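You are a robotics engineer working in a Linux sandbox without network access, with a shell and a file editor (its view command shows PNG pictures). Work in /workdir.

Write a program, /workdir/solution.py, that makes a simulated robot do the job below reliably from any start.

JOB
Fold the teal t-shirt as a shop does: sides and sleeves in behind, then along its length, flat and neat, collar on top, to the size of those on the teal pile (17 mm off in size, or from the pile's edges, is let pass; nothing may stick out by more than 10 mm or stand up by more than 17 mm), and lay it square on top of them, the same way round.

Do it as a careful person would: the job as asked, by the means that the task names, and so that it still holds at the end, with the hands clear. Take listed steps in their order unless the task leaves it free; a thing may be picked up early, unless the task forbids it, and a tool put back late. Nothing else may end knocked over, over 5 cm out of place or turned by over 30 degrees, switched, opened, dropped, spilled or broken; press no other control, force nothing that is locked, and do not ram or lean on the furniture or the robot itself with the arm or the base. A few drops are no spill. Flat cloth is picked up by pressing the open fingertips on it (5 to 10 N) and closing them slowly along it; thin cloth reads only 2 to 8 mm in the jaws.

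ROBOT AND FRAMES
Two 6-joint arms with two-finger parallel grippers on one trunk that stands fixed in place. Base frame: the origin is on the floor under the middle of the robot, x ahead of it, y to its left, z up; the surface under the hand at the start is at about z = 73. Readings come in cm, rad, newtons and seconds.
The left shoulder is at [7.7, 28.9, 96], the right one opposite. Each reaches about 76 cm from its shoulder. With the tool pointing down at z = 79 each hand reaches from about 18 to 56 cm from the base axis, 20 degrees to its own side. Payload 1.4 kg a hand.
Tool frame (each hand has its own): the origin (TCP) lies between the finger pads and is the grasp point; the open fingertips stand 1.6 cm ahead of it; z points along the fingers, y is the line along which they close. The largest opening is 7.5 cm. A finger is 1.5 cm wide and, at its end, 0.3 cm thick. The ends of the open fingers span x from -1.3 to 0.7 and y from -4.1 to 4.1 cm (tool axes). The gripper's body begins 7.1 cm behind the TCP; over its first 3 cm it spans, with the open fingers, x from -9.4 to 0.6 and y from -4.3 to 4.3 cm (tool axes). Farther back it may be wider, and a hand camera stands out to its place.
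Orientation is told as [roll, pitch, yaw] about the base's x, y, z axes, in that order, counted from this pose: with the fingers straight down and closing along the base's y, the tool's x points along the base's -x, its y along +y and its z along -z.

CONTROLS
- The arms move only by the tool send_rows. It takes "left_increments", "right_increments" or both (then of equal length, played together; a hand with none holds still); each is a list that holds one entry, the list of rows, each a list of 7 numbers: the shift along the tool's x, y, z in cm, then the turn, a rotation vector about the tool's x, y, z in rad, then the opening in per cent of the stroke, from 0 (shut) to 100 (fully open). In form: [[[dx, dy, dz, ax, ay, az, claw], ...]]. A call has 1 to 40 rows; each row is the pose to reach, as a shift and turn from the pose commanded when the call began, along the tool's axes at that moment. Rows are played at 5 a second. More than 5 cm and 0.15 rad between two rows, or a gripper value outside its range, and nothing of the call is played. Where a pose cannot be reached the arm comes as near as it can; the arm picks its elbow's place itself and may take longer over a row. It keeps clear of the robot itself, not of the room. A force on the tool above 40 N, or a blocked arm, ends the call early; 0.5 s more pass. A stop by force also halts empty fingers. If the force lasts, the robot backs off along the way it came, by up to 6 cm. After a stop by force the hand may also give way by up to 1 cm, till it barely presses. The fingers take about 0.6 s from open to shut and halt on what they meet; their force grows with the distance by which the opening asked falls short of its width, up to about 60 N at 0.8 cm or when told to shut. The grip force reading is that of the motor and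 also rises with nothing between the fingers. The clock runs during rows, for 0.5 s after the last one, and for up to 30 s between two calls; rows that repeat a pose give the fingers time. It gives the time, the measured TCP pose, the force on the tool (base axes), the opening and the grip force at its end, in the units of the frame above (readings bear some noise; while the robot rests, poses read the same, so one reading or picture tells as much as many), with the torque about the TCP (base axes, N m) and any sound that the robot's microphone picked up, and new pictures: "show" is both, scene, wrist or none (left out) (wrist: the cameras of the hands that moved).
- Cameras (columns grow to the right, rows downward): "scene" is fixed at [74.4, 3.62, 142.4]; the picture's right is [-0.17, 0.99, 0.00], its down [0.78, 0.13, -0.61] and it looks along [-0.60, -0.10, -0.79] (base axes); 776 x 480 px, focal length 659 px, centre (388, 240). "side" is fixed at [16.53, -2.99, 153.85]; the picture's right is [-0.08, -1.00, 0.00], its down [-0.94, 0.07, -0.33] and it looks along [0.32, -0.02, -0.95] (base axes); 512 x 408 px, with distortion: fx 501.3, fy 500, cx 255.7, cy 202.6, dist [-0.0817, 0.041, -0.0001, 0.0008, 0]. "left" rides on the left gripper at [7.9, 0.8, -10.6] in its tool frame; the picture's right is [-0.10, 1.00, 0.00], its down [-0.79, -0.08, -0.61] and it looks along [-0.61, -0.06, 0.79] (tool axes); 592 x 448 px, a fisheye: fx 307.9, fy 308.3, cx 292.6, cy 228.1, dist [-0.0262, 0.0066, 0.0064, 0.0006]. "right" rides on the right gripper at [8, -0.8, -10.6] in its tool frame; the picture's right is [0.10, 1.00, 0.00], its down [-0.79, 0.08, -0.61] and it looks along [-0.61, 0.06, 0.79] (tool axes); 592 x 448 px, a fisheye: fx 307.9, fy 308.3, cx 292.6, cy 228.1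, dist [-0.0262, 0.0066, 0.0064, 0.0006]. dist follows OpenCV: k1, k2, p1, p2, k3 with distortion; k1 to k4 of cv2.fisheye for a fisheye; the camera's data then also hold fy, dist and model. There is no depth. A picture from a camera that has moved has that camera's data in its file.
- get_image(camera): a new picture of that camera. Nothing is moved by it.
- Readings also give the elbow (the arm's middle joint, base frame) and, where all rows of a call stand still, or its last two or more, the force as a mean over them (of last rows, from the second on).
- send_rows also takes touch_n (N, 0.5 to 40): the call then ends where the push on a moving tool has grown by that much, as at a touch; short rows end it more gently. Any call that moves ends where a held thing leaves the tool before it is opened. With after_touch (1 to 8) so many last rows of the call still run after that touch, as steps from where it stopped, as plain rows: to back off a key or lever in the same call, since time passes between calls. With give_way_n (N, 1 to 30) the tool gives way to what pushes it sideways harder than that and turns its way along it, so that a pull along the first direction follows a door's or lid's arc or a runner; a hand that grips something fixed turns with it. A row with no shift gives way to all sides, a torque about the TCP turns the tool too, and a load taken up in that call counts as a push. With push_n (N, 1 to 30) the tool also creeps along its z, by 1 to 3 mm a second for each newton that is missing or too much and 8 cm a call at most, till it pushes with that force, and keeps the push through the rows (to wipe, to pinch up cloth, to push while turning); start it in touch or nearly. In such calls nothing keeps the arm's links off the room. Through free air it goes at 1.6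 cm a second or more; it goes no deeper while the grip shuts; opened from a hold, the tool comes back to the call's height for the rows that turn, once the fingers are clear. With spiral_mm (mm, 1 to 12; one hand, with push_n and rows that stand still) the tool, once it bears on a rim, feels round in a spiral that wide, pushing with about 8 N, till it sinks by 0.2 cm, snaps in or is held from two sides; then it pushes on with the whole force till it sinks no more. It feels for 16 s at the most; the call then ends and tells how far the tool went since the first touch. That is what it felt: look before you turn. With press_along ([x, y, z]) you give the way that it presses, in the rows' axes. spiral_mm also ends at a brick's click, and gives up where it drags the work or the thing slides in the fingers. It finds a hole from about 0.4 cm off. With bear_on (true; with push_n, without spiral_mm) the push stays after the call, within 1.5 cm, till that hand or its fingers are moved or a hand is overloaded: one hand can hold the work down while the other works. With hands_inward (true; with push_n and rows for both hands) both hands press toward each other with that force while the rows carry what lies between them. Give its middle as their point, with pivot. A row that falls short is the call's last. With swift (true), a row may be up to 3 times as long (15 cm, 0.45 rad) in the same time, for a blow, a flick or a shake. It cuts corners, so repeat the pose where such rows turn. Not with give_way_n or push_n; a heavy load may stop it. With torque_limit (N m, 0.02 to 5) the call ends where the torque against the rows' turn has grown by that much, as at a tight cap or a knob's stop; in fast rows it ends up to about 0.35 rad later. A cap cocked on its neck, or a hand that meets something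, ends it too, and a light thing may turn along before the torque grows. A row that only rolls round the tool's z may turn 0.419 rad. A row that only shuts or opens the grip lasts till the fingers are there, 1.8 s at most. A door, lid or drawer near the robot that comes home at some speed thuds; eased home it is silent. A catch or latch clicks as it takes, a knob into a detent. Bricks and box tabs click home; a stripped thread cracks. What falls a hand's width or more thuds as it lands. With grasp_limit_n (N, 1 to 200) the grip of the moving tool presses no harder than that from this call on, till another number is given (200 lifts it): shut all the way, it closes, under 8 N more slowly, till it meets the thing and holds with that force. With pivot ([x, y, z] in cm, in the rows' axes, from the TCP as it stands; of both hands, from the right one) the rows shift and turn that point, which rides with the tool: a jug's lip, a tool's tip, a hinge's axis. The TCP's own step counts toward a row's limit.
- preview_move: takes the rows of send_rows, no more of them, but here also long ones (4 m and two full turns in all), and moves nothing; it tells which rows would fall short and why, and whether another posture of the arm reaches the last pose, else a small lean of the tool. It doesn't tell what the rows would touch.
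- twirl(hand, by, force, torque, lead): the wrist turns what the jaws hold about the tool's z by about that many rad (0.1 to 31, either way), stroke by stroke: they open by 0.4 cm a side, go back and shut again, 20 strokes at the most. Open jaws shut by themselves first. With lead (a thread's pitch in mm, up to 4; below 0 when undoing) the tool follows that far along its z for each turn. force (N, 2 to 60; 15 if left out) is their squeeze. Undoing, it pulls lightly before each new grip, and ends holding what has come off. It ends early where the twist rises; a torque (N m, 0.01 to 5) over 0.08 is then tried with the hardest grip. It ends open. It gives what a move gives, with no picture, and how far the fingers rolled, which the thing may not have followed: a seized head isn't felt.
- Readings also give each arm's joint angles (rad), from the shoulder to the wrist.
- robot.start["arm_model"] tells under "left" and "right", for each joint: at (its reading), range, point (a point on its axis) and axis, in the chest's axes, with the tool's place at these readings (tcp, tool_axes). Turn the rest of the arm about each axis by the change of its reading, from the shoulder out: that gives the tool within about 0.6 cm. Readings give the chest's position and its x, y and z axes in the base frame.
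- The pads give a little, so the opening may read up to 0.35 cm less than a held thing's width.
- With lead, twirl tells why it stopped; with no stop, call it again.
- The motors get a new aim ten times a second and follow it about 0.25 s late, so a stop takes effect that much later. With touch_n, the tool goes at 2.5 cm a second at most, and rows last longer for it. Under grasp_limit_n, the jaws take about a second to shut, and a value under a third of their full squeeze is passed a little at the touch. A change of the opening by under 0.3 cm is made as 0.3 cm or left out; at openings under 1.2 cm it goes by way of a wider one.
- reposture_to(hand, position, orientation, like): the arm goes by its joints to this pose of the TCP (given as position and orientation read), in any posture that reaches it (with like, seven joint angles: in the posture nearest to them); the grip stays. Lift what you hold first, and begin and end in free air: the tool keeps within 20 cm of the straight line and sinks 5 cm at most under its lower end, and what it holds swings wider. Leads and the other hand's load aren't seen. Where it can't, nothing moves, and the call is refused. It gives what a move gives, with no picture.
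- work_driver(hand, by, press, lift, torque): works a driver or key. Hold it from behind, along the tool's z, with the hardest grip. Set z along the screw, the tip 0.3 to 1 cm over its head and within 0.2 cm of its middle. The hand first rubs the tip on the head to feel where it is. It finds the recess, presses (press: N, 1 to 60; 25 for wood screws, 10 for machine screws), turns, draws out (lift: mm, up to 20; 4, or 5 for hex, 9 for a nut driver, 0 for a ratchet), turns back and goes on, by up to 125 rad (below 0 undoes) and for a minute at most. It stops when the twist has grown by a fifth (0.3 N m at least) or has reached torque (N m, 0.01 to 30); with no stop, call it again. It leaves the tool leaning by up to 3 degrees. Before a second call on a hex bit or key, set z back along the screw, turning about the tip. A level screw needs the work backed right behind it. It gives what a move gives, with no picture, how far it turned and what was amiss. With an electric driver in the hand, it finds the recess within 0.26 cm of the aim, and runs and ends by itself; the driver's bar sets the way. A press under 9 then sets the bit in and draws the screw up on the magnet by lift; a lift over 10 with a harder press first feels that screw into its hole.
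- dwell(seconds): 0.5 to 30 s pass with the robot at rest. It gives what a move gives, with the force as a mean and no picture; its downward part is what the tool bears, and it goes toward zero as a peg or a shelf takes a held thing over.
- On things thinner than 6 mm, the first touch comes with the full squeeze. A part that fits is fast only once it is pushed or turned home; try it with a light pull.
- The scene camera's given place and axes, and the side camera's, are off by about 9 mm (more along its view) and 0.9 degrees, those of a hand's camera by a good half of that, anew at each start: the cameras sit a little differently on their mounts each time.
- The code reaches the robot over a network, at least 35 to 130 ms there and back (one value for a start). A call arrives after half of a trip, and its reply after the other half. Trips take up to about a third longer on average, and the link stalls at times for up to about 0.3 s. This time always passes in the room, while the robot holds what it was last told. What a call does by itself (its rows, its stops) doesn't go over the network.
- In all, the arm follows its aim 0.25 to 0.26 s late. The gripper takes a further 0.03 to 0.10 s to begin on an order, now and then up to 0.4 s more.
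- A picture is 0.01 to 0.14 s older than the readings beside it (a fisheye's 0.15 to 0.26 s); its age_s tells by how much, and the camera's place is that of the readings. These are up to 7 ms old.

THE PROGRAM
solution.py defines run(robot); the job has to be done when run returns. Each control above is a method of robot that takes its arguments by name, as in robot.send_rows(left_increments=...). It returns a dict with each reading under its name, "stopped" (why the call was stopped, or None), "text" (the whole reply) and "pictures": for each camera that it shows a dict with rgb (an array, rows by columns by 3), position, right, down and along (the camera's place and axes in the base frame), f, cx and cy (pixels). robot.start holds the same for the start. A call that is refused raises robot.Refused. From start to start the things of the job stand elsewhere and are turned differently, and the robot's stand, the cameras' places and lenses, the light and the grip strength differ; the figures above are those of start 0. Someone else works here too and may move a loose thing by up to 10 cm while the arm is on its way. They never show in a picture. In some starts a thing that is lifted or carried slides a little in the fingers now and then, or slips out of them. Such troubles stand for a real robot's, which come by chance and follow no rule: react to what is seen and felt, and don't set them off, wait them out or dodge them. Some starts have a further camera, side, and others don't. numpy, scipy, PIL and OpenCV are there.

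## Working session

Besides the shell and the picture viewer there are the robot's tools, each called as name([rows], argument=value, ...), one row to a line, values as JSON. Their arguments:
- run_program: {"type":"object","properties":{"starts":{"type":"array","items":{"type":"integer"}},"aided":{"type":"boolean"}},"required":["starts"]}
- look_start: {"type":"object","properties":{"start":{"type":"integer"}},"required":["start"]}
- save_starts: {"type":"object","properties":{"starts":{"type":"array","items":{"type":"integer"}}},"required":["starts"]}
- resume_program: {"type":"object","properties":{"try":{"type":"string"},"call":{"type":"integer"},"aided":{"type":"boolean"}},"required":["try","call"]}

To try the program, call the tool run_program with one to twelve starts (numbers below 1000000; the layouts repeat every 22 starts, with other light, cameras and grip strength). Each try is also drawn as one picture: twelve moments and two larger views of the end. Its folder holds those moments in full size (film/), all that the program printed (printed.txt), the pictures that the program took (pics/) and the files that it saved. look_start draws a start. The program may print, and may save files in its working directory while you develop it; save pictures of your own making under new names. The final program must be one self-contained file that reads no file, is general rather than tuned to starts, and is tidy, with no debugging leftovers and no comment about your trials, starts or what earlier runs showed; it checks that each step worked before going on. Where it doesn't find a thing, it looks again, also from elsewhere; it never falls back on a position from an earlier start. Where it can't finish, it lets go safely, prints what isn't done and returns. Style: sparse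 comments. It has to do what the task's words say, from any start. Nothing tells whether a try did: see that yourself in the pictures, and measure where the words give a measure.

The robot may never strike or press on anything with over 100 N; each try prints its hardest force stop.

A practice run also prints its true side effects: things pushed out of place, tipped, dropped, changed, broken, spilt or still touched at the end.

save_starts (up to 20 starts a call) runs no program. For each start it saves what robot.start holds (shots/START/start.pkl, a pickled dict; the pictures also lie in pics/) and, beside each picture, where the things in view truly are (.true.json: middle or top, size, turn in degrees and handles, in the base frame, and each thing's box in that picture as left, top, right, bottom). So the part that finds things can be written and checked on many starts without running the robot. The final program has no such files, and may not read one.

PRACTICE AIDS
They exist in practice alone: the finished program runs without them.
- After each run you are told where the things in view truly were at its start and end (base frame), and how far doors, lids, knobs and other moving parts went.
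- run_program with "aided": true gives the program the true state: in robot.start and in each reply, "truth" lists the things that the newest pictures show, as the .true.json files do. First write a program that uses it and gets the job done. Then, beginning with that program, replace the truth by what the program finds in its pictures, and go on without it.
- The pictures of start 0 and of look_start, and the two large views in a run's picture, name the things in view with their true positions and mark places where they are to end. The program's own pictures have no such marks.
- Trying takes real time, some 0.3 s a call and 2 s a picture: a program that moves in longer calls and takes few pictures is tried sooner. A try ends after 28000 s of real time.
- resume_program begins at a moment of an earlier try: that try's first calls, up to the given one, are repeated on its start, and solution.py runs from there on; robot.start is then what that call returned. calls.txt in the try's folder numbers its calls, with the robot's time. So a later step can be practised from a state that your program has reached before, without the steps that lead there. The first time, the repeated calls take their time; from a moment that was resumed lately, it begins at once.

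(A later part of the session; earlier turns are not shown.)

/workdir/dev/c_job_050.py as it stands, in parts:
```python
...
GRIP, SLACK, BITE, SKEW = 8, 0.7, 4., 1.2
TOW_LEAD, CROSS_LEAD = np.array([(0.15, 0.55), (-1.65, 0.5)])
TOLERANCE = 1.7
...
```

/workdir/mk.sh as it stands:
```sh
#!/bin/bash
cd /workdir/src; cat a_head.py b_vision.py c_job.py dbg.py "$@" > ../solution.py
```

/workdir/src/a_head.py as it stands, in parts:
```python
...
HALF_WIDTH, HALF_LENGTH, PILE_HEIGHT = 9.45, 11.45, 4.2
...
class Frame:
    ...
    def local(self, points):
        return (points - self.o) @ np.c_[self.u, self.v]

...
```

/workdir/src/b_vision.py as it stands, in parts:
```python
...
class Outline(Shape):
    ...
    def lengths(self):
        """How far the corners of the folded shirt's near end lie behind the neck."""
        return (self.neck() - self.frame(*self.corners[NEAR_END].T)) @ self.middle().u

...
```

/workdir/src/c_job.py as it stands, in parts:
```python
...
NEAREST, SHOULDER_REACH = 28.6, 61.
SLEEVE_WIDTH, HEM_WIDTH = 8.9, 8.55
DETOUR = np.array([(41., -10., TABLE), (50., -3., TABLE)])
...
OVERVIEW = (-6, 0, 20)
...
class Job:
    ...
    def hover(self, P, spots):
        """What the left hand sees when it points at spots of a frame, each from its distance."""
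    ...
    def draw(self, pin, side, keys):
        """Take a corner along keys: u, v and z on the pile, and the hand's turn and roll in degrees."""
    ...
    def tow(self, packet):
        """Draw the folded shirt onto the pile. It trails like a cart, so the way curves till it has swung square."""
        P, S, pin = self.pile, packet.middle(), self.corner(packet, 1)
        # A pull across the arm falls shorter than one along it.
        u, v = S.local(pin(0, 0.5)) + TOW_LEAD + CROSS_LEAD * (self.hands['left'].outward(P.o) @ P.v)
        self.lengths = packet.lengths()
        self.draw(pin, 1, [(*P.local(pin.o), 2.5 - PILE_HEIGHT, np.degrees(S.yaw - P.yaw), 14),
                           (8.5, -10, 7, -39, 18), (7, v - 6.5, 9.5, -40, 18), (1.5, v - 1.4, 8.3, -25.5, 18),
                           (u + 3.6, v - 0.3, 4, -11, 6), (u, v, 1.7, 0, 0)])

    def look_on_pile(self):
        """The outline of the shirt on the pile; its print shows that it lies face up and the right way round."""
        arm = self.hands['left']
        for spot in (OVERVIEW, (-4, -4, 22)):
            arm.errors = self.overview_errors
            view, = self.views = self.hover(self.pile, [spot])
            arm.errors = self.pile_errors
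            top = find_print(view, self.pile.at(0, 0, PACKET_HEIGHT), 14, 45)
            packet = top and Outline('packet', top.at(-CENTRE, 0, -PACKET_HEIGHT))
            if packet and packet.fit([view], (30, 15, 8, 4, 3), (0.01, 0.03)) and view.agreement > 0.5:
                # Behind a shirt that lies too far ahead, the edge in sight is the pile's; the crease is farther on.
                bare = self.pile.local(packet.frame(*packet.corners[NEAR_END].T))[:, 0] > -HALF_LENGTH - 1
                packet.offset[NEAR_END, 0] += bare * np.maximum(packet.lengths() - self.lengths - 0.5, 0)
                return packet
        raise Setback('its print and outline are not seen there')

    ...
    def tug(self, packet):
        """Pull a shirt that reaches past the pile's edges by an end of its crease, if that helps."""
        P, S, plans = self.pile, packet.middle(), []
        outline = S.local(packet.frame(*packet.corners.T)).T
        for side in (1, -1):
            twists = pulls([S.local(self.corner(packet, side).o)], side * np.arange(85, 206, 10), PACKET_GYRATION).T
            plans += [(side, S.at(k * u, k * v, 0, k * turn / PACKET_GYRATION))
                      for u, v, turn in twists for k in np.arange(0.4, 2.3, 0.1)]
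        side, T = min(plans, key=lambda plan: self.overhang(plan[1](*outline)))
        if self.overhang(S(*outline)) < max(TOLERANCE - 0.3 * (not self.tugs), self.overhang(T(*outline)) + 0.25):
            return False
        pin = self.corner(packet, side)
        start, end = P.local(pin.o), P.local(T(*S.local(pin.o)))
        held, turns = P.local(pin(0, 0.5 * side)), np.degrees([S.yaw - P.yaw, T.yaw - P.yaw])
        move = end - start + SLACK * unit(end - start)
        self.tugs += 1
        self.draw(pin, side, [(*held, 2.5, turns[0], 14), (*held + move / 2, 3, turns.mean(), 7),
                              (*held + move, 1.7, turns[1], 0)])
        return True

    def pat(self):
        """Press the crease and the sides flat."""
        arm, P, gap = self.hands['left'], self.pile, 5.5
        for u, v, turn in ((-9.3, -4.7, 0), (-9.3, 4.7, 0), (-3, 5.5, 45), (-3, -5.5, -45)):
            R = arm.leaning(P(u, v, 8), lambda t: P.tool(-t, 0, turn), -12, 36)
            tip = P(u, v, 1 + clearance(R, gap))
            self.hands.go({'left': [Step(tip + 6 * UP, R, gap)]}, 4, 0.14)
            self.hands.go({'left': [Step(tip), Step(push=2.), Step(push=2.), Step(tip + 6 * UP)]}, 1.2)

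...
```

```bash
cd /workdir && cat src/x14.py; echo ------; cat src/x18.py; echo ------; cat src/dbg.py; echo -----; cat src/b_vision.py
```

```text
def note(J, packet, tag):
    P = J.pile; M = packet.middle(); C = P.local(packet.frame(*packet.corners.T))
    log('PLACED', tag, P.local(M.o), np.degrees(M.yaw - P.yaw).round(1), 'edges', np.r_[-C.min(0), C.max(0)] - [HALF_LENGTH, HALF_WIDTH] * 2); rel()
_look0 = Job.look_on_pile
def _look(self):
    try: packet = _look0(self)
    except Setback: rel(); raise
    note(self, packet, DBG.get('tag')); return packet
Job.look_on_pile = _look
_draw0 = Job.draw
def _draw(self, pin, side, keys):
    DBG['tag'] = 'tow' if len(keys) > 3 else 'tug'; log('TUG' if len(keys) == 3 else 'WAY', side, np.array(keys)[:, :2].round(1).tolist()); _draw0(self, pin, side, keys)
Job.draw = _draw
_tow0 = Job.tow
def _tow(self, packet):
    P = self.pile; S = packet.middle(); log('GRIP', P.local(S.o), np.degrees(S.yaw - P.yaw).round(1), 'w', [round(float(packet.edge(u, 1) + packet.edge(u, -1)), 1) for u in (23, 32, 42)]); _tow0(self, packet)
Job.tow = _tow
_pat0 = Job.pat
def _pat(self):
    DBG['tag'] = 'pat'; _pat0(self)
Job.pat = _pat
def mock_patch(M):
    global rel
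    rel = lambda: None; DBG["mock"] = True
------
def _pats(self, spots, push=2.):
    arm, P, gap = self.hands['left'], self.pile, 5.5
    for u, v, turn in spots:
        t = arm.least(P(u, v, 8), lambda t: P.tool(-t, 0, turn), -12, 57); R = P.tool(-t, 0, turn)
        if t >= 57: log('PATSKIP', u, v); continue
        tip = P(u, v, 1 + clearance(R, gap))
        self.hands.go({'left': [Step(tip + 6 * UP, R, gap)]}, 4, 0.14)
        self.hands.go({'left': [Step(tip), Step(push=push), Step(push=push), Step(tip + 6 * UP)]}, 1.2, look=True)
        log('PAT', u, v, turn, t, push, round(_truth()['top_z'] - 77.2, 1))
def _pat(self):
    DBG['tag'] = 'pat'; _pats(self, ((-9.3, -4.7, 0), (-9.3, 4.7, 0), (-3, 5.5, 45), (-3, -5.5, -45)))
Job.pat = _pat
_do0 = Job.do
def _do(self):
    try: _do0(self)
    finally:
        if DBG.get('tag') == 'pat':
            DBG['tag'] = 'extra'
            _pats(self, ((2, 5.5, 45), (2, -5.5, -45), (6, 5, 0), (6, -5, 0), (2, 0, 0), (-4, 0, 0)))
            self.look_on_pile()
            _pats(self, ((-9.3, -4.7, 0), (-9.3, 4.7, 0), (-4, 6, 70), (-4, -6, -70)), 6.)
            self.look_on_pile()
Job.do = _do
------


# ---- development hooks ----
import os, sys, time, pickle, traceback, copy
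np.set_printoptions(precision=2, suppress=True, linewidth=200)
START = int(os.getcwd().split('start')[-1].split('_')[0]) if 'start' in os.getcwd() else 0
DBG = dict(n=0, t0=time.time(), last=None, job=None, truth={})
def log(*a):
    with open('log.txt', 'a') as f: print(*a, file=f)
def _truth(name='teal t-shirt'): return DBG['truth'].get(name)
def _caller():
    f = sys._getframe(2)
    while f and f.f_code.co_name in ('send', 'play', 'go', '_send', '_fit', '<dictcomp>', '<listcomp>'): f = f.f_back
    return f.f_code.co_name
def _note(r):
    for t in sorted(r.get('truth') or [], key=lambda t: t['centre'][2]):
        if t['name'] == 'teal t-shirt' or t['centre'][2] > 75.5: DBG['truth'][t['name']] = t
_send0 = Hands.send
def _send(self, paths, options):
    if options.get('show') and DBG.get('both'): options = dict(options, show='both')
    r = _send0(self, paths, options); DBG['n'] += 1; DBG['last'] = r; tag = _caller(); _note(r)
    log(f"#{DBG['n']} {tag} t={r['t']:.1f} real={time.time()-DBG['t0']:.0f} {r['stopped'] or ''}", ' '.join(l[:10] + l[55:] for l in r['text'].split('\n') if 'out of reach' in l))
    for h in paths:
        A = self[h]; p, R = A.pose()
        log('   ', h[0], p, 'err', p - A.goal.tip, np.degrees(vec(R @ A.goal.R.T)).round(1), 'F', r[h + '_contact_force'], 'w', r[h + '_width'], 'g', r[h + '_grip_force'])
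    for t in r.get('truth') or []:
        if t['name'] == 'teal t-shirt' and r.get('pictures'): log('    T', t.get('own_corners'), t.get('neck'), 'top', t.get('top_z'))
    J = DBG['job']
    if r.get('pictures') and J:
        pickle.dump(dict(r=dict(r), arms={h: {**A.__dict__, 'goal': tuple(A.goal)} for h, A in self.arms.items()}, tag=tag, hands=list(paths),
                         home=J.home_errors, pile=J.pile and (J.pile.o, J.pile.yaw), pile_errors=getattr(J, 'pile_errors', None), overview=J.overview_errors, lengths=J.lengths, truth=DBG['truth']), open(f"c{DBG['n']:03d}.pkl", 'wb'))
    return r
Hands.send = _send
_rows0 = Arm.rows
def _rows(self, path):
    aim = self.aim; rows = _rows0(self, path); J = DBG['job']
    if J and not DBG.get('mock'):
        with open('aims.pkl', 'ab') as f: pickle.dump((DBG['n'] + 1, [h for h in HANDS if J.hands[h] is self][0], aim, rows), f)
    return rows
Arm.rows = _rows
_fit0 = Shape.fit
def _fit(self, views, *a):
    t0 = time.process_time(); _fit0(self, views, *a); F = self.frame
    log('  FIT', _caller(), getattr(self, 'stage', 'print'), F.o, np.degrees(F.yaw).round(1), f'cpu {time.process_time()-t0:.2f}')
    for v in views: log('      view', v.moved[:3], np.degrees(v.moved[3:]).round(1), 'agree', round(v.agreement, 2))
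    if isinstance(self, Outline):
        log('      du', self.offset[:, 0].round(1)); log('      dv', self.offset[:, 1].round(1)); t = _truth()
        if t: log('      neck err', (self.neck() - t['neck'])[:2], 'corners', [F.local(np.array(c)).round(1).tolist() for c in t['own_corners']])
    else:
        t = _truth('folded teal t-shirt')
        if t: log('      pile true in fit', F.local(np.array(t['centre'])), round((t['yaw'] + 90 - np.degrees(F.yaw) + 180) % 360 - 180, 1))
    return self
Shape.fit = _fit
_misfit0 = misfit
def misfit(*a):
    m = _misfit0(*a); log('      misfit', m); return m
def rel():
    t, p = _truth(), _truth('folded teal t-shirt')
    if not (t and p): return
    Q = Frame((*p['centre'][:2], 77.2), rad(p['yaw'] + 90)); f = lambda x: ((np.array(x) - Q.o) @ np.c_[Q.u, Q.v, UP]).round(1).tolist()
    log('REL centre', f(t['centre']), 'corners', f(t['corners']), 'neck', f(t['neck']), 'hem', f(t['own_corners'][:2]), 'top', round(t['top_z'] - 77.2, 1))
_rec0 = Job.let_go
def _rec(self):
    if sys.exc_info()[1]: log('SETBACK', repr(sys.exc_info()[1]))
    _rec0(self)
Job.let_go = _rec
_init0 = Job.__init__
def _init(self, robot): _init0(self, robot); DBG['job'] = self; _note(robot.start)
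Job.__init__ = _init
def restore(robot, run, n):
    d = pickle.load(open(f'/workdir/runs/{run[:3]}_start{run[4:]}/c{int(n):03d}.pkl', 'rb')); J = Job.__new__(Job); H = J.hands = Hands.__new__(Hands); H.robot = robot; H.arms = {}
    for h in HANDS:
        A = H.arms[h] = Arm.__new__(Arm); A.__dict__.update(d['arms'][h]); A.goal = Step(*A.goal)
    J.home_errors, J.pile, J.pile_errors = d['home'], d['pile'] and Frame(*d['pile']), d['pile_errors']
    J.overview_errors = d.get('overview'); J.drags = J.tugs = 0; J.towed = False; J.lengths = d.get('lengths')
    J.views = [View(d['r']['pictures'][h], H[h]) for h in d['hands']]; DBG.update(n=int(n), job=J, last=d['r'], truth=d['truth']); return J
_run0 = run
def run(robot):
    try: globals().get('experiment', _run0)(robot)
    except Exception: log(traceback.format_exc()); print('error')
-----
def pixels(picture, points):
    """Where points given in a fisheye camera's own axes lie in its picture."""
    x, y, z = np.moveaxis(points, -1, 0)
    r = np.hypot(x, y) + 1e-9
    angle = np.minimum(np.arctan2(r, z), 1.5)
    scale = angle * np.polyval(np.r_[picture['dist'][3::-1], 1], angle ** 2) / r
    return np.stack([picture['cx'] + picture['f'] * x * scale, picture['cy'] + picture['fy'] * y * scale], -1)


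def peak(score):
    """Column, row and height of the highest inner point of an array, between the cells."""
    row, col = np.add(np.unravel_index(score[1:-1, 1:-1].argmax(), np.subtract(score.shape, 2)), 1)

    def between(a, b, c):
        return np.clip((a - c) / (2 * (a - 2 * b + c) - 1e-9), -1, 1)

    return (col + between(*score[row, col - 1:col + 2]), row + between(*score[row - 1:row + 2, col]),
            score[row, col])


def fingertip(rgb, near, side, reach=26):
    corners = np.array([(-2, 1.5), (0, 0), (2.5, 0.5), (6.5, 16), (8, 50), (-33, 50), (-26, 38)])
    wedge = np.zeros((256, 240), np.uint8)
    cv2.fillPoly(wedge, [((corners * [side, 1] + [30.5, 14.5]) * 4 - 0.5).round().astype(np.int32)], 255)
    wedge = cv2.resize(wedge, (60, 64), interpolation=cv2.INTER_AREA).astype(np.float32)
    wedge = cv2.GaussianBlur(wedge, (0, 0), 0.8)[4:44, 8:52]
    x, y = near.round().astype(int)
    dark = -np.log(rgb[y - 10 - reach:y + 30 + reach, x - 22 - reach:x + 22 + reach, 1].astype(np.float32) + 8)
    col, row, score = peak(cv2.matchTemplate(dark, wedge, cv2.TM_CCOEFF_NORMED))
    return np.array([x + col - reach, y + row - reach]) if score > 0.7 else None


class View:
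    """A hand camera's picture, sorted by colour, with the pose of the hand that took it."""

    def __init__(self, picture, arm):
        self.picture, self.arm, self.q = picture, arm, arm.q.copy()
        self.tip, self.R = arm.pose()
        self.lens, self.moved, self.agreement = arm.lens, np.zeros(6), 0.
        red, green, blue = np.moveaxis(cv2.GaussianBlur(picture['rgb'].astype(np.float32), (0, 0), 0.8) + 3, -1, 0)
        tint, cool = np.log(green / red), np.log(blue / green)
        top = ground((20, 76), (-46, 66), TABLE, 0.7)
        t, c, g = (self.on(image, top) for image in (tint, cool, green))
        top = (t - c > 0.1) & (c < -0.06) & (c > -0.45) & (t > -0.2) & (t < 0.25) & (g > 35)
        t, c, g = (np.median(x[top]) for x in (t, c, g)) if top.any() else (0.05, -0.2, 120)
        self.tint, cool, self.red = tint - t, cool - c, np.log(red)
        self.teal = (self.tint > 0.19) & (cool > 0.03) & (green > 18)
        self.table = (np.abs(self.tint) < 0.1) & (np.abs(cool) < 0.085) & (green > 22)
        self.lit = self.table & (green > 0.4 * g)
        self.print = (self.tint < 0.19) & (cool > 0.06) & (red > 0.4 * g)

    @property
    def eye(self):
        return self.tip + self.R @ self.lens

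    def project(self, points):
        return pixels(self.picture, (points - self.eye) @ self.R @ self.arm.lens_axes)

    def sample(self, image, at, order=1):
        return map_coordinates(image.astype(np.float32), [at[..., 1], at[..., 0]], order=order, cval=0)

    def on(self, image, points):
        return self.sample(image, self.project(points))

    def move(self, step):
        self.tip, self.R, self.moved = self.tip + step[:3], mat(step[3:]) @ self.R, self.moved + step


class Shape:
    """Corners in a frame, each free to give a little, and the points between them that a camera can see."""

    def __init__(self, frame, nominal, give, mix):
        self.frame, self.nominal, self.give, self.mix = frame, nominal, give, mix
        self.offset = np.zeros_like(nominal)

    @property
    def corners(self):
        return self.nominal + self.offset

    def move(self, step):
        self.frame = Frame(self.frame.o + [step[0], step[1], 0], self.frame.yaw + step[2])
        self.offset = self.offset + step[3:].reshape(2, -1).T

    def fit(self, views, reaches, doubt=(0.4, 1.5)):
        """Adjust the shape and the hands' poses (in doubt by so many cm and degrees) to what the views show."""
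        size = 3 + self.offset.size
        spread = np.r_[10., 10., 0.3, self.give.T.ravel(), np.tile(np.repeat([doubt[0], rad(doubt[1])], 3), len(views))]
        for reach in reaches:
            matches = [self.match(view, reach) for view in views]
            for _ in range(3):
                normal = np.diag(spread ** -2.)
                pull = np.concatenate([np.zeros(3), self.offset.T.ravel()] + [v.moved for v in views]) / spread ** 2
                for i, (view, (index, seen, across)) in enumerate(zip(views, matches)):
                    points = self.points(view)[index]
                    miss, *nudged = (((view.project(points + d) - seen) * across).sum(1)
                                     for d in np.vstack([np.zeros(3), 0.01 * np.eye(3)]))
                    slope = (np.stack(nudged, 1) - miss[:, None]) / 0.01
                    J = np.zeros((len(index), len(spread)))
                    J[:, :size] = np.c_[slope[:, :2], np.cross(points - self.frame.o, slope)[:, 2],
                                        (slope @ self.frame.u)[:, None] * self.mix[index],
                                        (slope @ self.frame.v)[:, None] * self.mix[index]]
                    J[:, size + 6 * i:size + 6 * i + 6] = -np.c_[slope, np.cross(points - view.tip, slope)]
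                    weight = 1 / ((reach / 6 + 0.3) ** 2 + 0.06 ** 2 * (slope ** 2).sum(1) + miss ** 2)
                    normal += J.T @ (weight[:, None] * J)
                    pull += J.T @ (weight * miss)
                step = -np.linalg.solve(normal, pull)
                self.move(step[:size])
                for view, part in zip(views, step[size:].reshape(-1, 6)):
                    view.move(part)
        for view in views:
            view.agreement = self.agreement(view)
        return self


class Outline(Shape):
    """The shirt's outline at one of the STAGES."""

    def __init__(self, stage, frame):
        left, right = STAGES[stage]
        table = np.array(left + [(u, -v, *rest) for u, v, *rest in right[-2:0:-1]])
        self.stage, count, mix, self.side = stage, len(table), [], []
        for i in range(count):
            parts = max(1, round(np.linalg.norm(table[(i + 1) % count, :2] - table[i, :2])))
            for k in (np.arange(parts) + 0.5) / parts:
                mix.append((1 - k) * np.eye(count)[i] + k * np.eye(count)[(i + 1) % count])
                self.side.append(i)
        super().__init__(frame, table[:, :2], table[:, 2:4], np.array(mix))
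        self.radius = (self.mix @ table[:, 4])[:, None]
        self.used = np.ones(len(mix), bool)

    def normals(self):
        along = (np.roll(self.corners, -1, 0) - self.corners)[self.side]
        along /= np.linalg.norm(along, axis=1)[:, None]
        return np.outer(along[:, 0], self.frame.v) - np.outer(along[:, 1], self.frame.u)

    def points(self, view):
        """Where the lines of sight graze the rounded edge."""
        out = self.normals()
        core = self.frame(*(self.mix @ self.corners).T) + self.radius * (UP - out)
        across, down = ((core - view.eye) * out).sum(1)[:, None], (core - view.eye)[:, 2:]
        return core + self.radius * (across * UP - down * out) / np.hypot(across, down)

    def across(self, view):
        points, out = self.points(view), self.normals()
        at = view.project(points)
        along = view.project(points + 0.1 * np.cross(out, UP)) - at
        across = np.c_[along[:, 1], -along[:, 0]] / (np.linalg.norm(along, axis=1)[:, None] + 1e-9)
        return at, across * np.sign(((view.project(points + 0.1 * out) - at) * across).sum(1))[:, None]

    def match(self, view, reach):
        """The nearest steps from teal to table, across the outline."""
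        at, across = self.across(view)
        s = np.arange(-reach - 4., reach + 5.)
        line = at[:, None] + s[None, :, None] * across[:, None]
        tint = view.sample(view.tint, line)
        teal, table = (view.sample(mask, line, 0) > 0 for mask in (view.teal, view.table))
        edge = teal[:, 1:-7] & teal[:, 2:-6] & teal[:, 4:-4] & ~teal[:, 5:-3] & table[:, 7:-1] & table[:, 8:]
        index = np.flatnonzero(edge.any(1) & self.used)
        k = np.where(edge[index], np.abs(s[4:-4]), np.inf).argmin(1) + 4
        near = tint[index[:, None], k[:, None] + np.arange(-3, 5)]
        inside, outside = near[:, :2].mean(1)[:, None], near[:, 6:].mean(1)[:, None]
        offset = s[k] - 1.5 + np.clip((near[:, 2:6] - outside) / (inside - outside + 1e-6), 0, 1).sum(1)
        return index, at[index] + offset[:, None] * across[index], across[index]

    def agreement(self, view):
        """The share of the outline in sight that lies on an edge."""
        at, across = self.across(view)
        clear = self.used.copy()
        for s in (-12, -6, 6, 12):
            clear &= view.sample(view.teal | view.lit, at + s * across, 0) > 0
        return clear[self.match(view, 6)[0]].sum() / (clear.sum() + 3)

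    def edge(self, u, sign):
        """How far to one side the outline lies at u, below the sleeves."""
        corners = self.corners[(self.nominal[:, 1] * sign > 9) & (self.nominal[:, 1] * sign < 17)]
        corners = corners[corners[:, 0].argsort()]
        return sign * np.interp(u, *corners.T)

    def axis(self, near, far):
        """The frame midway between the sides, from u = near to far."""
        u = np.linspace(near, far, 7)
        slope, v = np.polyfit(u, (self.edge(u, 1) - self.edge(u, -1)) / 2, 1)
        return Frame(self.frame(0, v), self.frame.yaw + np.arctan(slope))

    def middle(self):
        """The frame at the middle of the folded shirt."""
        axis = self.axis(CREASE, 42)
        return axis.at((self.end(axis, 0) + axis.local(self.neck())[0] + CENTRE + HALF_LENGTH - NECK) / 2, 0)

    def end(self, frame, v):
        """Where the near end lies along a frame, at v."""
        corners = frame.local(self.frame(*self.corners[self.nominal[:, 0] == self.nominal[0, 0]].T))
        corners = corners[corners[:, 1].argsort()]
        return np.interp(v, corners[:, 1], corners[:, 0])

    def neck(self):
        return self.frame(*self.offset[self.nominal[:, 0] >= NECK].mean(0) + [NECK, 0])

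    def lengths(self):
        """How far the corners of the folded shirt's near end lie behind the neck."""
        return (self.neck() - self.frame(*self.corners[NEAR_END].T)) @ self.middle().u

    def near(self, u, v):
        """How far the outline has given next to a point."""
        return (self.mix @ self.offset)[np.linalg.norm(self.mix @ self.nominal - [u, v], axis=1).argmin()]


class Print(Shape):
    """The dots on a folded shirt."""

    def __init__(self, frame):
        super().__init__(frame, DOTS, np.full(DOTS.shape, 0.03), np.eye(len(DOTS)))

    def points(self, view):
        return self.frame(*self.corners.T, -DOT_DEPTHS)

    def match(self, view, reach, cell=0.1):
        half = round(1.25 * DOT_RADIUS / cell)
        r = np.hypot(*np.mgrid[-half:half + 1, -half:half + 1]) * cell
        disc = cv2.GaussianBlur((r < DOT_RADIUS).astype(np.float32), (0, 0), 1.5)
        span = half + round(min(1.6, 0.4 + reach / 10) / cell)
        v, u = np.meshgrid(*[np.arange(-span, span + 1) * cell] * 2)
        index, seen = [], []
        for i, dot in enumerate(self.points(view)):
            patch = Frame(dot, self.frame.yaw)
            at = view.project(patch(u, v))
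            col, row, score = peak(cv2.matchTemplate(view.sample(view.red, at), disc, cv2.TM_CCOEFF_NORMED))
            around = np.s_[round(row):round(row) + 2 * half + 1, round(col):round(col) + 2 * half + 1]
            if score > 0.7 and view.sample(view.teal | view.print, at[around]).mean() > 0.85:
                index += [i, i]
                seen += [view.project(patch((row + half - span) * cell, (col + half - span) * cell))] * 2
        return np.array(index, int), np.reshape(seen, (-1, 2)), np.tile(np.eye(2), (len(index) // 2, 1))

    def agreement(self, view):
        return len(self.match(view, 2)[0]) / DOTS.size


def polygon(corners, yaw, half, cell):
    """A mask with x down and y across whose middle cell is the origin of the corners."""
    mask = np.zeros((2 * half + 1, 2 * half + 1), np.uint8)
    at = Frame(np.zeros(3), yaw)(*np.transpose(corners))[:, 1::-1] / cell + half
    cv2.fillPoly(mask, [(at * 16).round().astype(np.int32)], 255, cv2.LINE_AA, 4)
    return mask.astype(np.float32) / 255


def ground(xs, ys, z, cell):
    x, y = np.meshgrid(np.arange(*xs, cell), np.arange(*ys, cell), indexing='ij')
    return np.dstack([x, y, np.full(x.shape, z)])


def cloth_map(views, grid, pile):
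    """1 where the views show teal and -1 where they show the table, and the print; the pile is left out."""
    teal, table, dots = (sum(v.on(getattr(v, name), grid) for v in views) for name in ('teal', 'lit', 'print'))
    apart = (np.abs(pile.local(grid)) > [HALF_LENGTH + 3, HALF_WIDTH + 3]).any(-1)
    return (teal - table) / np.maximum(teal + table, 1) * apart, dots / len(views) * apart


def box(near, far, half):
    return np.array([(near, half), (far, half), (far, -half), (near, -half)])


def search(grid, yaws, layers):
    """The best score and frame; layers(yaw) gives pairs of a map over the grid and a mask to lay on it."""
    found = []
    for yaw in yaws:
        score = sum(cv2.filter2D(image.astype(np.float32), -1, mask, borderType=cv2.BORDER_CONSTANT)
                    for image, mask in layers(yaw))
        at = np.unravel_index(score.argmax(), score.shape)
        found.append((score[at], Frame(grid[at], yaw)))
    return max(found, key=lambda pair: pair[0])


def find_shirt(views, pile, stages=STAGES):
    """The stage and place that cover most teal and least table; the print tells a folded shirt's way round."""
    grid = ground((5, 95), (-55, 70), TABLE + 1, 1.)
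    cloth, dots = cloth_map(views, grid, pile)
    best, shirt = 200, None
    for stage in stages:
        folded = stage == 'packet'
        middle = CENTRE if folded else MIDDLE
        corners = Outline(stage, None).nominal - [middle, 0]

        def layers(yaw):
            yield cloth, polygon(corners, yaw, 31, 1.)
            if folded:
                yield dots, polygon(box(-10, 1, 7), yaw, 15, 1.) - polygon(box(1, 12, 7), yaw, 15, 1.)

        score, frame = search(grid, rad(np.arange(-180, 180, 4) if folded else np.arange(-48, 49, 3)), layers)
        if score > best:
            best, shirt = score, Outline(stage, frame.at(-middle, 0, -1))
    return shirt


def misfit(shirt, views, pile):
    """The area of cloth outside the outline and of bare table inside it."""
    local = ground((-12, 58), (-35, 35), 0., 0.5)
    cloth, _ = cloth_map(views, shirt.frame(local[..., 0], local[..., 1], 0.5), pile)
    inside = polygon(shirt.corners - [23, 0], 0., 70, 0.5)[:-1, :-1] > 0.5
    outside, inside = (~binary_dilation(m, iterations=4) for m in (inside, ~inside))
    return 0.25 * ((cloth[outside] > 0.9).sum() + (cloth[inside] < -0.9).sum())


def find_print(view, near, radius, turn):
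    """The middle of a folded shirt's top, if its print is seen within radius and turn (degrees) of the frame near."""
    cell, span = 0.5, np.array([-1, 1]) * (radius + 12)
    grid = ground(near.o[0] + span, near.o[1] + span, near.o[2] - DOT_DEPTHS.mean(), cell)
    teal, table, dots = (view.on(m, grid) for m in (view.teal, view.table, view.print))
    ring = DOT_RADIUS * np.array([(np.cos(a), np.sin(a)) for a in np.arange(12) * np.pi / 6])

    def layers(yaw):
        spots = sum(polygon(dot + ring, yaw, 30, cell) for dot in DOTS)
        plain = polygon(box(1 - HALF_LENGTH, HALF_LENGTH - 1, HALF_WIDTH - 1), yaw, 30, cell) - spots
        return (dots - teal, spots / spots.sum()), (teal - table - dots, plain / plain.sum())

    score, frame = search(grid, near.yaw + rad(np.arange(-turn, turn + 1, 3)), layers)
    return frame.at(0, 0, DOT_DEPTHS.mean()) if score > 0.8 else None
```

```bash
cd /workdir && cp dev/c_job_050.py src/c_job.py && cat dev/t71.py && python3 dev/t71.py 2>&1 | tail -50; python3 dev/t67.py 050; python3 dev/t67.py 051
```

```text
src=open('/workdir/dev/t68.py').read(); exec(src[:src.index("D['slip']")])
D['sin']=np.sin(np.radians(D['bear'])); tw=np.where(B=='049',10-D['m0u']-0.9,0); D['far']=np.maximum(8-D['m0u'],0)
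new=np.isin(B,['049','050','051'])
for okk in (ok,new):
  for tn,y in (('yaw',D['yaw']-0.6*tw),('neck v',D['nv']-0.2*tw),('com v',D['mv']-0.06*tw),('com u',D['mu']-0.07*tw)):
    for k in range(0,3):
        best=sorted(((reg(y,xs,okk)[0],xs) for xs in itertools.combinations('sin lean gap pv pu far m0v yaw0'.split(),k)))[:2]
        for l,xs in best: print(tn,'%.2f'%l,xs,reg(y,xs,okk)[1],reg(y,xs,okk)[2])
  print()
yaw 2.91 () [ 0.324 -1.196 -0.77   4.706  2.927 -0.763] []
yaw 2.74 ('lean',) [-0.073 -1.366 -0.675  5.014  2.941 -0.613] [-0.074]
yaw 2.80 ('yaw0',) [ 0.355 -1.492 -0.295  4.881  2.624 -0.846] [0.244]
yaw 2.64 ('lean', 'yaw0') [-0.016 -1.616 -0.26   5.147  2.672 -0.698] [-0.068  0.216]
yaw 2.68 ('sin', 'far') [ 0.15  -1.157 -0.593  4.92   2.726 -0.818] [-3.28  -0.862]
neck v 1.08 () [-0.21  -0.399 -0.449  1.525  0.534 -1.291] []
neck v 1.05 ('pu',) [-0.088 -0.106 -0.349  1.213  0.371 -1.332] [-0.526]
neck v 1.06 ('sin',) [-0.21  -0.391 -0.406  1.499  0.599 -1.381] [-0.821]
neck v 1.01 ('sin', 'pu') [-0.057 -0.021 -0.27   1.102  0.411 -1.454] [-1.026 -0.659]
neck v 1.04 ('lean', 'pu') [-0.172 -0.132 -0.324  1.27   0.368 -1.3  ] [-0.017 -0.547]
com v 0.52 () [-0.335 -0.018 -0.078  0.867  0.388 -0.491] []
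com v 0.48 ('sin',) [-0.335 -0.011 -0.043  0.846  0.442 -0.566] [-0.676]
com v 0.49 ('lean',) [-0.408 -0.049 -0.061  0.923  0.391 -0.464] [-0.014]
com v 0.47 ('sin', 'lean') [-0.379 -0.032 -0.042  0.885  0.429 -0.529] [-0.492 -0.008]
com v 0.48 ('sin', 'pu') [-0.294  0.088 -0.006  0.739  0.392 -0.585] [-0.731 -0.177]
com u 0.78 () [-1.067 -0.877 -0.881 -1.151 -1.215 -1.218] []
com u 0.62 ('sin',) [-1.067 -0.892 -0.957 -1.105 -1.332 -1.056] [1.472]
com u 0.68 ('gap',) [-1.056 -0.813 -0.897 -1.257 -1.147 -1.24 ] [3.857]
com u 0.50 ('sin', 'pu') [-1.232 -1.289 -1.104 -0.677 -1.13  -0.978] [1.693 0.709]
com u 0.58 ('sin', 'gap') [-1.061 -0.85  -0.95  -1.177 -1.267 -1.104] [1.157 2.285]

yaw 2.88 () [ 4.706  2.927 -0.763] []
yaw 2.51 ('yaw0',) [ 5.171  2.487 -0.788] [0.461]
yaw 2.86 ('far',) [ 4.852  2.642 -0.624] [-0.477]
yaw 2.50 ('pv', 'yaw0') [ 4.856  2.65  -0.637] [1.813 0.464]
yaw 2.56 ('far', 'yaw0') [ 5.231  2.34  -0.701] [-0.292  0.432]
neck v 1.10 () [ 1.525  0.534 -1.291] []
neck v 1.07 ('pu',) [ 1.339  0.546 -1.118] [-0.695]
neck v 1.07 ('yaw0',) [ 1.624  0.441 -1.297] [0.098]
neck v 1.04 ('sin', 'pu') [ 1.221  0.675 -1.128] [-1.224 -1.091]
neck v 1.05 ('pu', 'yaw0') [ 1.438  0.452 -1.123] [-0.697  0.098]
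com v 0.53 () [ 0.867  0.388 -0.491] []
com v 0.52 ('m0v',) [ 0.879  0.373 -0.488] [-0.142]
com v 0.53 ('sin',) [ 0.863  0.425 -0.524] [-0.362]
com v 0.52 ('sin', 'pu') [ 0.776  0.453 -0.465] [-0.591 -0.315]
com v 0.52 ('pu', 'm0v') [ 0.826  0.373 -0.435] [-0.211 -0.171]
com u 0.68 () [-1.151 -1.215 -1.218] []
com u 0.65 ('sin',) [-1.142 -1.3   -1.142] [0.853]
com u 0.66 ('gap',) [-1.219 -1.146 -1.22 ] [3.041]
com u 0.59 ('sin', 'pu') [-0.956 -1.361 -1.267] [1.343 0.676]
com u 0.63 ('sin', 'yaw0') [-1.077 -1.36  -1.147] [0.841 0.064]

run      bear  lean  gap  gap2 | plan u,v | tip u,v | pile err u v yaw | corner | com | neck | yaw yaw0 com0 L0
050_353    6.0  19.2 0.84 0.81  -9.2   7.0  -9.1   6.6   0.2   0.2  -0.8 -11.7   8.3  -1.5   0.4  10.8   0.3   2.5 -31.0   7.6 -26.0  21.6
050_354   20.2   1.3 0.66 0.62  -9.7   7.3  -9.5   6.9   0.3   0.1  -1.4 -11.0   8.3  -1.0   0.3  10.5   0.9   5.0 -26.3  11.4 -26.3  21.3
050_356   23.2  27.4 0.76 0.62  -8.8   6.8  -8.7   6.5  -0.1  -0.1  -0.4 -10.8   8.2  -1.0   0.2  10.1  -0.0   2.4 -30.7   8.9 -25.8  20.0
050_357   48.9  29.3 0.61 0.77 -10.1   7.1  -9.7   6.4   0.0   0.1   0.0 -11.4   8.9  -1.4   1.1  10.2   2.1   5.7 -28.6   9.5 -25.5  21.1
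050_360   -5.1  -3.1 0.65 0.65  -9.2   7.3  -9.2   6.9   0.1  -0.0  -0.1 -11.0   8.1  -0.9   0.3  11.3   0.0   2.1 -29.2   8.0 -25.0  21.9
050_361   24.7  -5.4 0.80 0.70  -9.1   7.0  -8.9   6.4   0.2   0.6  -0.3 -10.7   9.0  -1.7   0.2   9.5  -1.7  -2.0 -32.9  10.1 -27.3  20.2
050_364    0.7  27.0 0.67 0.65  -9.4   7.0  -8.9   6.4  -0.2  -0.3  -0.9 -11.6   8.1  -0.9   0.5  11.4   1.2   2.0 -31.0   4.0 -24.9  21.9
050_366   20.0  20.4 0.64 0.62 -10.0   7.2  -9.8   6.6   0.0  -0.2  -0.8 -11.8   7.6  -1.4  -0.3  10.5   1.2   3.3 -33.8   8.1 -24.8  21.6
050_368   10.1  -6.0 0.65 0.65  -9.7   7.0  -9.7   6.6  -0.0   0.6  -0.3 -12.0   8.1  -1.1   0.9  11.0   1.4   5.3 -28.4   9.2 -26.9  22.1
050_369   57.0  30.6 0.84 0.81 -10.4   6.9  -9.8   6.0   0.5  -0.1  -0.3 -11.7   7.9  -1.0   0.8  10.4   1.6   5.3 -28.3   9.6 -24.9  21.3
050_371    2.8  -1.4 0.54 0.54  -8.9   6.9  -9.1   6.7   0.4   0.3  -0.2 -10.7   8.1  -1.1   0.1   9.9  -0.4   1.6 -32.7   8.8 -26.7  20.1
050_373   43.7  24.7 0.60 0.68 -10.2   6.9  -9.8   6.1   0.1  -0.3  -1.0 -11.8   7.7  -1.6   0.0  10.6  -0.2   1.8 -29.4   7.9 -26.0  21.4
run      bear  lean  gap  gap2 | plan u,v | tip u,v | pile err u v yaw | corner | com | neck | yaw yaw0 com0 L0
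051_360   -5.6  -2.9 0.68 0.66  -9.2   7.0  -9.0   6.7   0.1   0.1  -0.5  -9.9   8.1  -1.0  -0.8  10.6  -1.7  -1.1 -26.9   9.2 -24.9  21.3
051_364    0.6  26.4 0.66 0.64  -8.9   6.8  -8.7   6.6  -0.2  -0.2  -0.9 -10.6   8.3  -1.8  -1.0   9.1  -2.6  -2.9 -32.5   5.0 -25.4  20.1
051_374   28.1  13.6 0.62 0.61  -9.9   7.1  -9.8   6.5   0.1  -0.3  -0.7 -11.7   7.6  -1.6  -0.3   9.8  -0.8   1.9 -30.7   9.5 -25.4  21.2
051_377   -3.5  -8.2 0.75 0.72  -9.5   6.9  -9.3   6.6   0.3  -0.0   0.2 -10.9   8.5  -0.9   0.0  10.7  -0.7   1.2 -33.4   9.2 -24.8  21.8
051_380    1.9  16.2 0.62 0.60  -9.4   6.1  -9.0   5.8  -0.6   0.4  -1.0 -10.4   8.1  -1.2  -0.2  10.5  -0.7  -0.8 -25.9   5.7 -27.0  22.1
051_381   -4.7  18.4 0.71 0.63  -9.5   6.9  -9.1   6.5   0.1   0.0  -0.3 -10.8   8.6  -1.2  -0.5  10.7  -1.5  -0.2 -30.7   4.3 -25.8  21.5
051_384   39.5  34.1 0.67 0.64 -10.1   7.7  -9.5   7.1  -0.0  -0.5   0.3 -10.4   8.8  -1.2  -0.5   9.9  -1.3  -0.7 -34.5   9.5 -25.3  20.2
051_385    4.3  32.8 0.82 0.82  -8.7   7.5  -8.2   6.9  -0.4  -0.6  -0.7 -11.3   8.6  -1.9  -1.3  10.4  -2.8  -5.5 -31.6   3.8 -26.4  22.1
051_387   -9.7  10.7 0.72 0.68  -8.6   7.7  -8.5   7.4  -0.2  -0.5  -0.9 -10.6   9.2  -0.7   0.1  10.5   0.1   1.6 -31.4   8.8 -25.5  21.1
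051_389    5.3  21.5 0.81 0.79  -8.6   6.7  -8.3   6.4  -0.2   0.5  -1.2  -9.5   9.0  -1.0  -0.3  10.9  -1.5  -2.6 -38.8   6.1 -27.7  20.9
051_392   55.6  25.9 0.83 0.79  -9.9   7.1  -8.8   6.1   0.7  -1.0  -0.0 -10.5   8.5  -0.5  -0.5  10.7  -0.9  -1.0 -30.0   9.5 -24.6  21.3
051_394    1.8  -2.6 0.65 0.62  -9.6   7.0  -9.7   6.6   0.2  -0.2  -0.7 -11.6   7.9  -1.7  -0.8  10.5  -1.0   0.8 -26.6   7.9 -25.7  21.5
```

```bash
cd /workdir && python3 - <<'E'
p='src/c_job.py'; s=open(p).read()
def rep(a,b):
    global s
    assert s.count(a)==1,a
    s=s.replace(a,b)
rep("SLEEVE_WIDTH, HEM_WIDTH = 8.9, 8.55","SLEEVE_WIDTH, HEM_WIDTH = 8.8, 8.55")
rep("[(0.15, 0.55), (-1.65, 0.5)]","[(0.25, 0.55), (-1.65, 0.5)]")
rep("""        self.lengths = packet.lengths()
        self.draw(pin, 1, [(*P.local(pin.o), 2.5 - PILE_HEIGHT, np.degrees(S.yaw - P.yaw), 14),
                           (8.5, -10, 7, -39, 18), (7, v - 6.5, 9.5, -39, 18), (1.5, v - 1.4, 8.3, -24, 18),
                           (u + 3.6, v - 0.3, 4, -10, 6), (u, v, 1.7, 0, 0)])
""","""        self.lengths, turn = packet.lengths(), np.degrees(S.yaw - P.yaw)
        # The hand twists the more, the more the shirt has to swing.
        twist = -0.5 * np.clip(turn + 31, -7, 7)
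        self.draw(pin, 1, [(*P.local(pin.o), 2.5 - PILE_HEIGHT, turn, 14), (8.5, -10, 7, twist - 39, 18),
                           (7, v - 6.5, 9.5, twist - 39, 18), (1.5, v - 1.4, 8.3, twist - 24, 18),
                           (u + 3.6, v - 0.3, 4, twist / 2 - 10, 6), (u, v, 1.7, 0, 0)])
""")
rep("""        for spot in (OVERVIEW, (-4, -4, 22)):
            arm.errors = self.overview_errors
            view, = self.views = self.hover(self.pile, [spot])
""","""        for u, v, distance in (OVERVIEW, (-4, -4, 22)):
            arm.errors = self.overview_errors
            # The hand comes from the right, as it did in the survey, so that its joints' errors are the same.
            view, = self.views = self.hover(self.pile, [(u, v - 5, distance), (u, v, distance)])[1:]
""")
rep("side * np.arange(85, 206, 10)","side * np.arange(125, 206, 10)")
rep("TOLERANCE - 0.3 * (not self.tugs)","TOLERANCE - 0.2 * (not self.tugs)")
rep("""        for u, v, turn in ((-9.3, -4.7, 0), (-9.3, 4.7, 0), (-3, 5.5, 45), (-3, -5.5, -45)):
""","""        for u, v, turn in ((-9.3, -4.7, 0), (-9.3, 4.7, 0), (-3, 5.5, 45), (4.5, 5.3, 0), (4.5, -5.3, 0),
                           (-3, -5.5, -45)):
""")
rep('"""Press the crease and the sides flat."""','"""Press the crease, the sides and the shoulders flat."""')
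open(p,'w').write(s)
E
./mk.sh x14.py && time python3 dev/mock2.py q 4 9 17 11 2>&1 | tail -20; cat dev/mock2.py | head -80
```

```text
WAY 1 [[6.4, -17.4], [8.5, -10.0], [7.0, 1.4], [1.5, 6.5], [-6.5, 7.6], [-10.1, 7.9]]
PLACED tow [0.5 1.5] 1.1 edges [-0.31 -1.27  0.6   1.68]
TUG -1 [[-8.3, -5.7], [-9.2, -6.2], [-10.1, -6.8]]
PLACED tug [0.5 1.5] 1.1 edges [-0.31 -1.27  0.6   1.68]
TUG -1 [[-8.3, -5.7], [-9.2, -6.2], [-10.1, -6.8]]
PLACED tug [0.5 1.5] 1.1 edges [-0.31 -1.27  0.6   1.68]
TUG -1 [[-8.3, -5.7], [-9.2, -6.2], [-10.1, -6.8]]
PLACED pat [0.5 1.5] 1.1 edges [-0.31 -1.27  0.6   1.68]
The shirt is folded and lies on the pile.
== 11 #102 go_home t=237.4
#7 pinch t=20.2 gap 1.8 at 0/10 stand 0.8 elbow 34
GRIP [  5.45 -27.51] -30.7 w [18.9, 18.9, 18.9]
WAY 1 [[1.4, -17.4], [8.5, -10.0], [7.0, 1.1], [1.5, 6.2], [-5.2, 7.3], [-8.8, 7.6]]
PLACED tow [0.5 1.5] 1.1 edges [-0.31 -1.27  0.6   1.68]
TUG -1 [[-8.3, -5.7], [-9.2, -6.2], [-10.1, -6.8]]
PLACED tug [0.5 1.5] 1.1 edges [-0.31 -1.27  0.6   1.68]
TUG -1 [[-8.3, -5.7], [-9.2, -6.2], [-10.1, -6.8]]
PLACED tug [0.5 1.5] 1.1 edges [-0.31 -1.27  0.6   1.68]
TUG -1 [[-8.3, -5.7], [-9.2, -6.2], [-10.1, -6.8]]
PLACED pat [0.5 1.5] 1.1 edges [-0.31 -1.27  0.6   1.68]
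import sys,os,pickle,importlib,numpy as np
sys.path[:0]=['/workdir','/workdir/dev']
from cam import load,truth
import solution as S
import col
from g1 import C,BOX
class Mock:
    class Refused(Exception): pass
    def __init__(s,n):
        s.start=load(n%22); t,p=truth(n%22); s.start['truth']=[t]+p; s.A={h:S.Arm(h,s.start) for h in S.HANDS}; s.r=dict(s.start); s.r.pop('truth'); s.r['text']=''
        oc=np.array(t['own_corners']); d=np.array(t['neck'])-oc[:2].mean(0); s.F=S.Frame((*oc[:2].mean(0)[:2],73),np.arctan2(d[1],d[0])); s.stage='flat'; s.P=S.Frame((*p[0]['centre'][:2],77.2),S.rad(p[0]['yaw']+90))
    def send_rows(s,swift=False,show=None,**k):
        L={h:[] for h in S.HANDS}; r=dict(s.r); r['stopped']=None; worst=0; el=9
        for h,A in s.A.items():
            if h+'_increments' not in k: continue
            rows=np.array(k[h+'_increments'][0]); assert len(rows)<=40 and rows[:,6].min()>=0 and rows[:,6].max()<=100
            full=np.vstack([np.zeros(7),rows]); m=3 if swift else 1
            assert np.linalg.norm(np.diff(full[:,:3],axis=0),axis=1).max()<=5*m
            assert max(np.linalg.norm(S.vec(S.mat(x[3:6]).T@S.mat(y[3:6]))) for x,y in zip(full,full[1:]))<=0.15*m
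            p0,R0=A.chain(A.aim)[:2]; p0=p0-R0@S.TIP
            for x in rows:
                R=R0@S.mat(x[3:6]); A.aim=A.solve(p0+R0@x[:3]+R@S.TIP,R,A.aim)[0]; L[h].append(col.links(h,A.aim)); el=min(el,A.aim[2])
                d=A.aim-S.SAG-A.q; A.q=A.q+np.sign(d)*np.maximum(abs(d)-S.FRICTION,0)
            p,R=A.chain(A.q)[:2]
            if p[2]<73.1: A.q=A.solve(np.r_[p[:2],73.1],R,A.q)[0]
            q=np.zeros(7); q[S.JOINTS]=A.q; r[h+'_joint angles']=list(q); r[h+'_width']=max(0.3,rows[-1,6]*0.075); n=len(rows)
        L={h:np.array(L[h] or [col.links(h,A.aim)]) for h,A in s.A.items()}; G=col.gap(L['left'],L['right'],C); S.log(f"gap {G.min():.1f} at {G.argmin()}/{len(G)} stand {min(col.stand(l,C,BOX).min() for l in L.values()):.1f}"+(' swift' if swift else '')+f' elbow {np.degrees(el):.0f}')
        r['t']=r['t']+n*0.2+0.6; s.r=r; return r
if __name__=='__main__':
  for n in map(int,sys.argv[2:]):
    d=f'/tmp/mock/x_start{n}'; os.makedirs(d,exist_ok=True); os.chdir(d); importlib.reload(S)
    if os.path.exists('log.txt'): os.remove('log.txt')
    M=Mock(n)
    class V:
        def __init__(s,p,arm): s.arm=arm; s.agreement=1; s.moved=np.zeros(6); s.teal=None; s.on=lambda *a: np.zeros(1)
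    S.View=V; S.Outline.juts=lambda *a:False; S.Shape.fit=lambda s,*a:s; S.misfit=lambda *a:0; S.Arm.adopt=lambda *a:None; S.pickle=type('p',(),dict(dump=lambda *a:None))
    S.find_shirt=lambda *a:S.Outline(M.stage,M.F); S.find_print=lambda v,near,r,t:near.at(0.5,[-1.5,1.5][n%2],0,0.02) if r==14 else M.P; S.lifted_whole=lambda *a:True
    slid=S.Frame.slid
    def wrap(name,after):
        f=getattr(S.Job,name)
        def g(s,*a,**k): r=f(s,*a,**k); after(); return r
        g.__code__=g.__code__.replace(co_name='go'); setattr(S.Job,name,g)
    def sl(s,t): M.T=slid(s,t); return M.T
    S.Frame.slid=sl
    wrap('drag',lambda:setattr(M,'F',M.T)); wrap('fold_side',lambda:setattr(M,'stage',{'flat':'half','half':'strip'}[M.stage]))
    wrap('fold_length',lambda:(setattr(M,'stage','packet'),setattr(M,'F',S.Frame((73.6,M.F.o[1],73),M.F.yaw+np.pi))))
    wrap('draw_near',lambda:setattr(M,'F',S.Frame((19.3,M.F.o[1],73),M.F.yaw)))
    wrap('slide',lambda:M.stage=='packet' and setattr(M,'F',S.DBG['job'].beside().at(0.5,0,0,-0.1).at(-S.CENTRE,0)))
    rows0=S.Arm.rows
    def rows(s,path):
        q=s.q; w=0
        for st in path: q,e=s.solve(st.tip,st.R,q); w=max(w,e)
        if w>0.3: S.log(f'lean {np.degrees(w/3):.0f}')
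        return rows0(s,path)
    S.Arm.rows=rows
    if hasattr(S,'mock_patch'): S.mock_patch(M)
    S.run(M); T=open('log.txt').read().split('\n'); g=''; out=[]; le=''
    for l in T:
        if l.startswith('gap'): g=l
        elif l.startswith('lean'): le+=' '+l
        elif l.startswith('#'):
            w=g.split()
            if sys.argv[1]=='v' or le or float(w[1])<1.5 or float(w[5])<1 or float(w[-1])<33: out.append(l.split(' real')[0]+' '+g+le)
            le=''; last=l
        elif l and not l.startswith('    ') and not l.startswith('{') and not l.startswith('REL'): out.append(l)
    print('==',n,last.split(' real')[0]); print('\n'.join(out))
real	0m23.878s
user	0m23.865s
sys	0m0.156s
```

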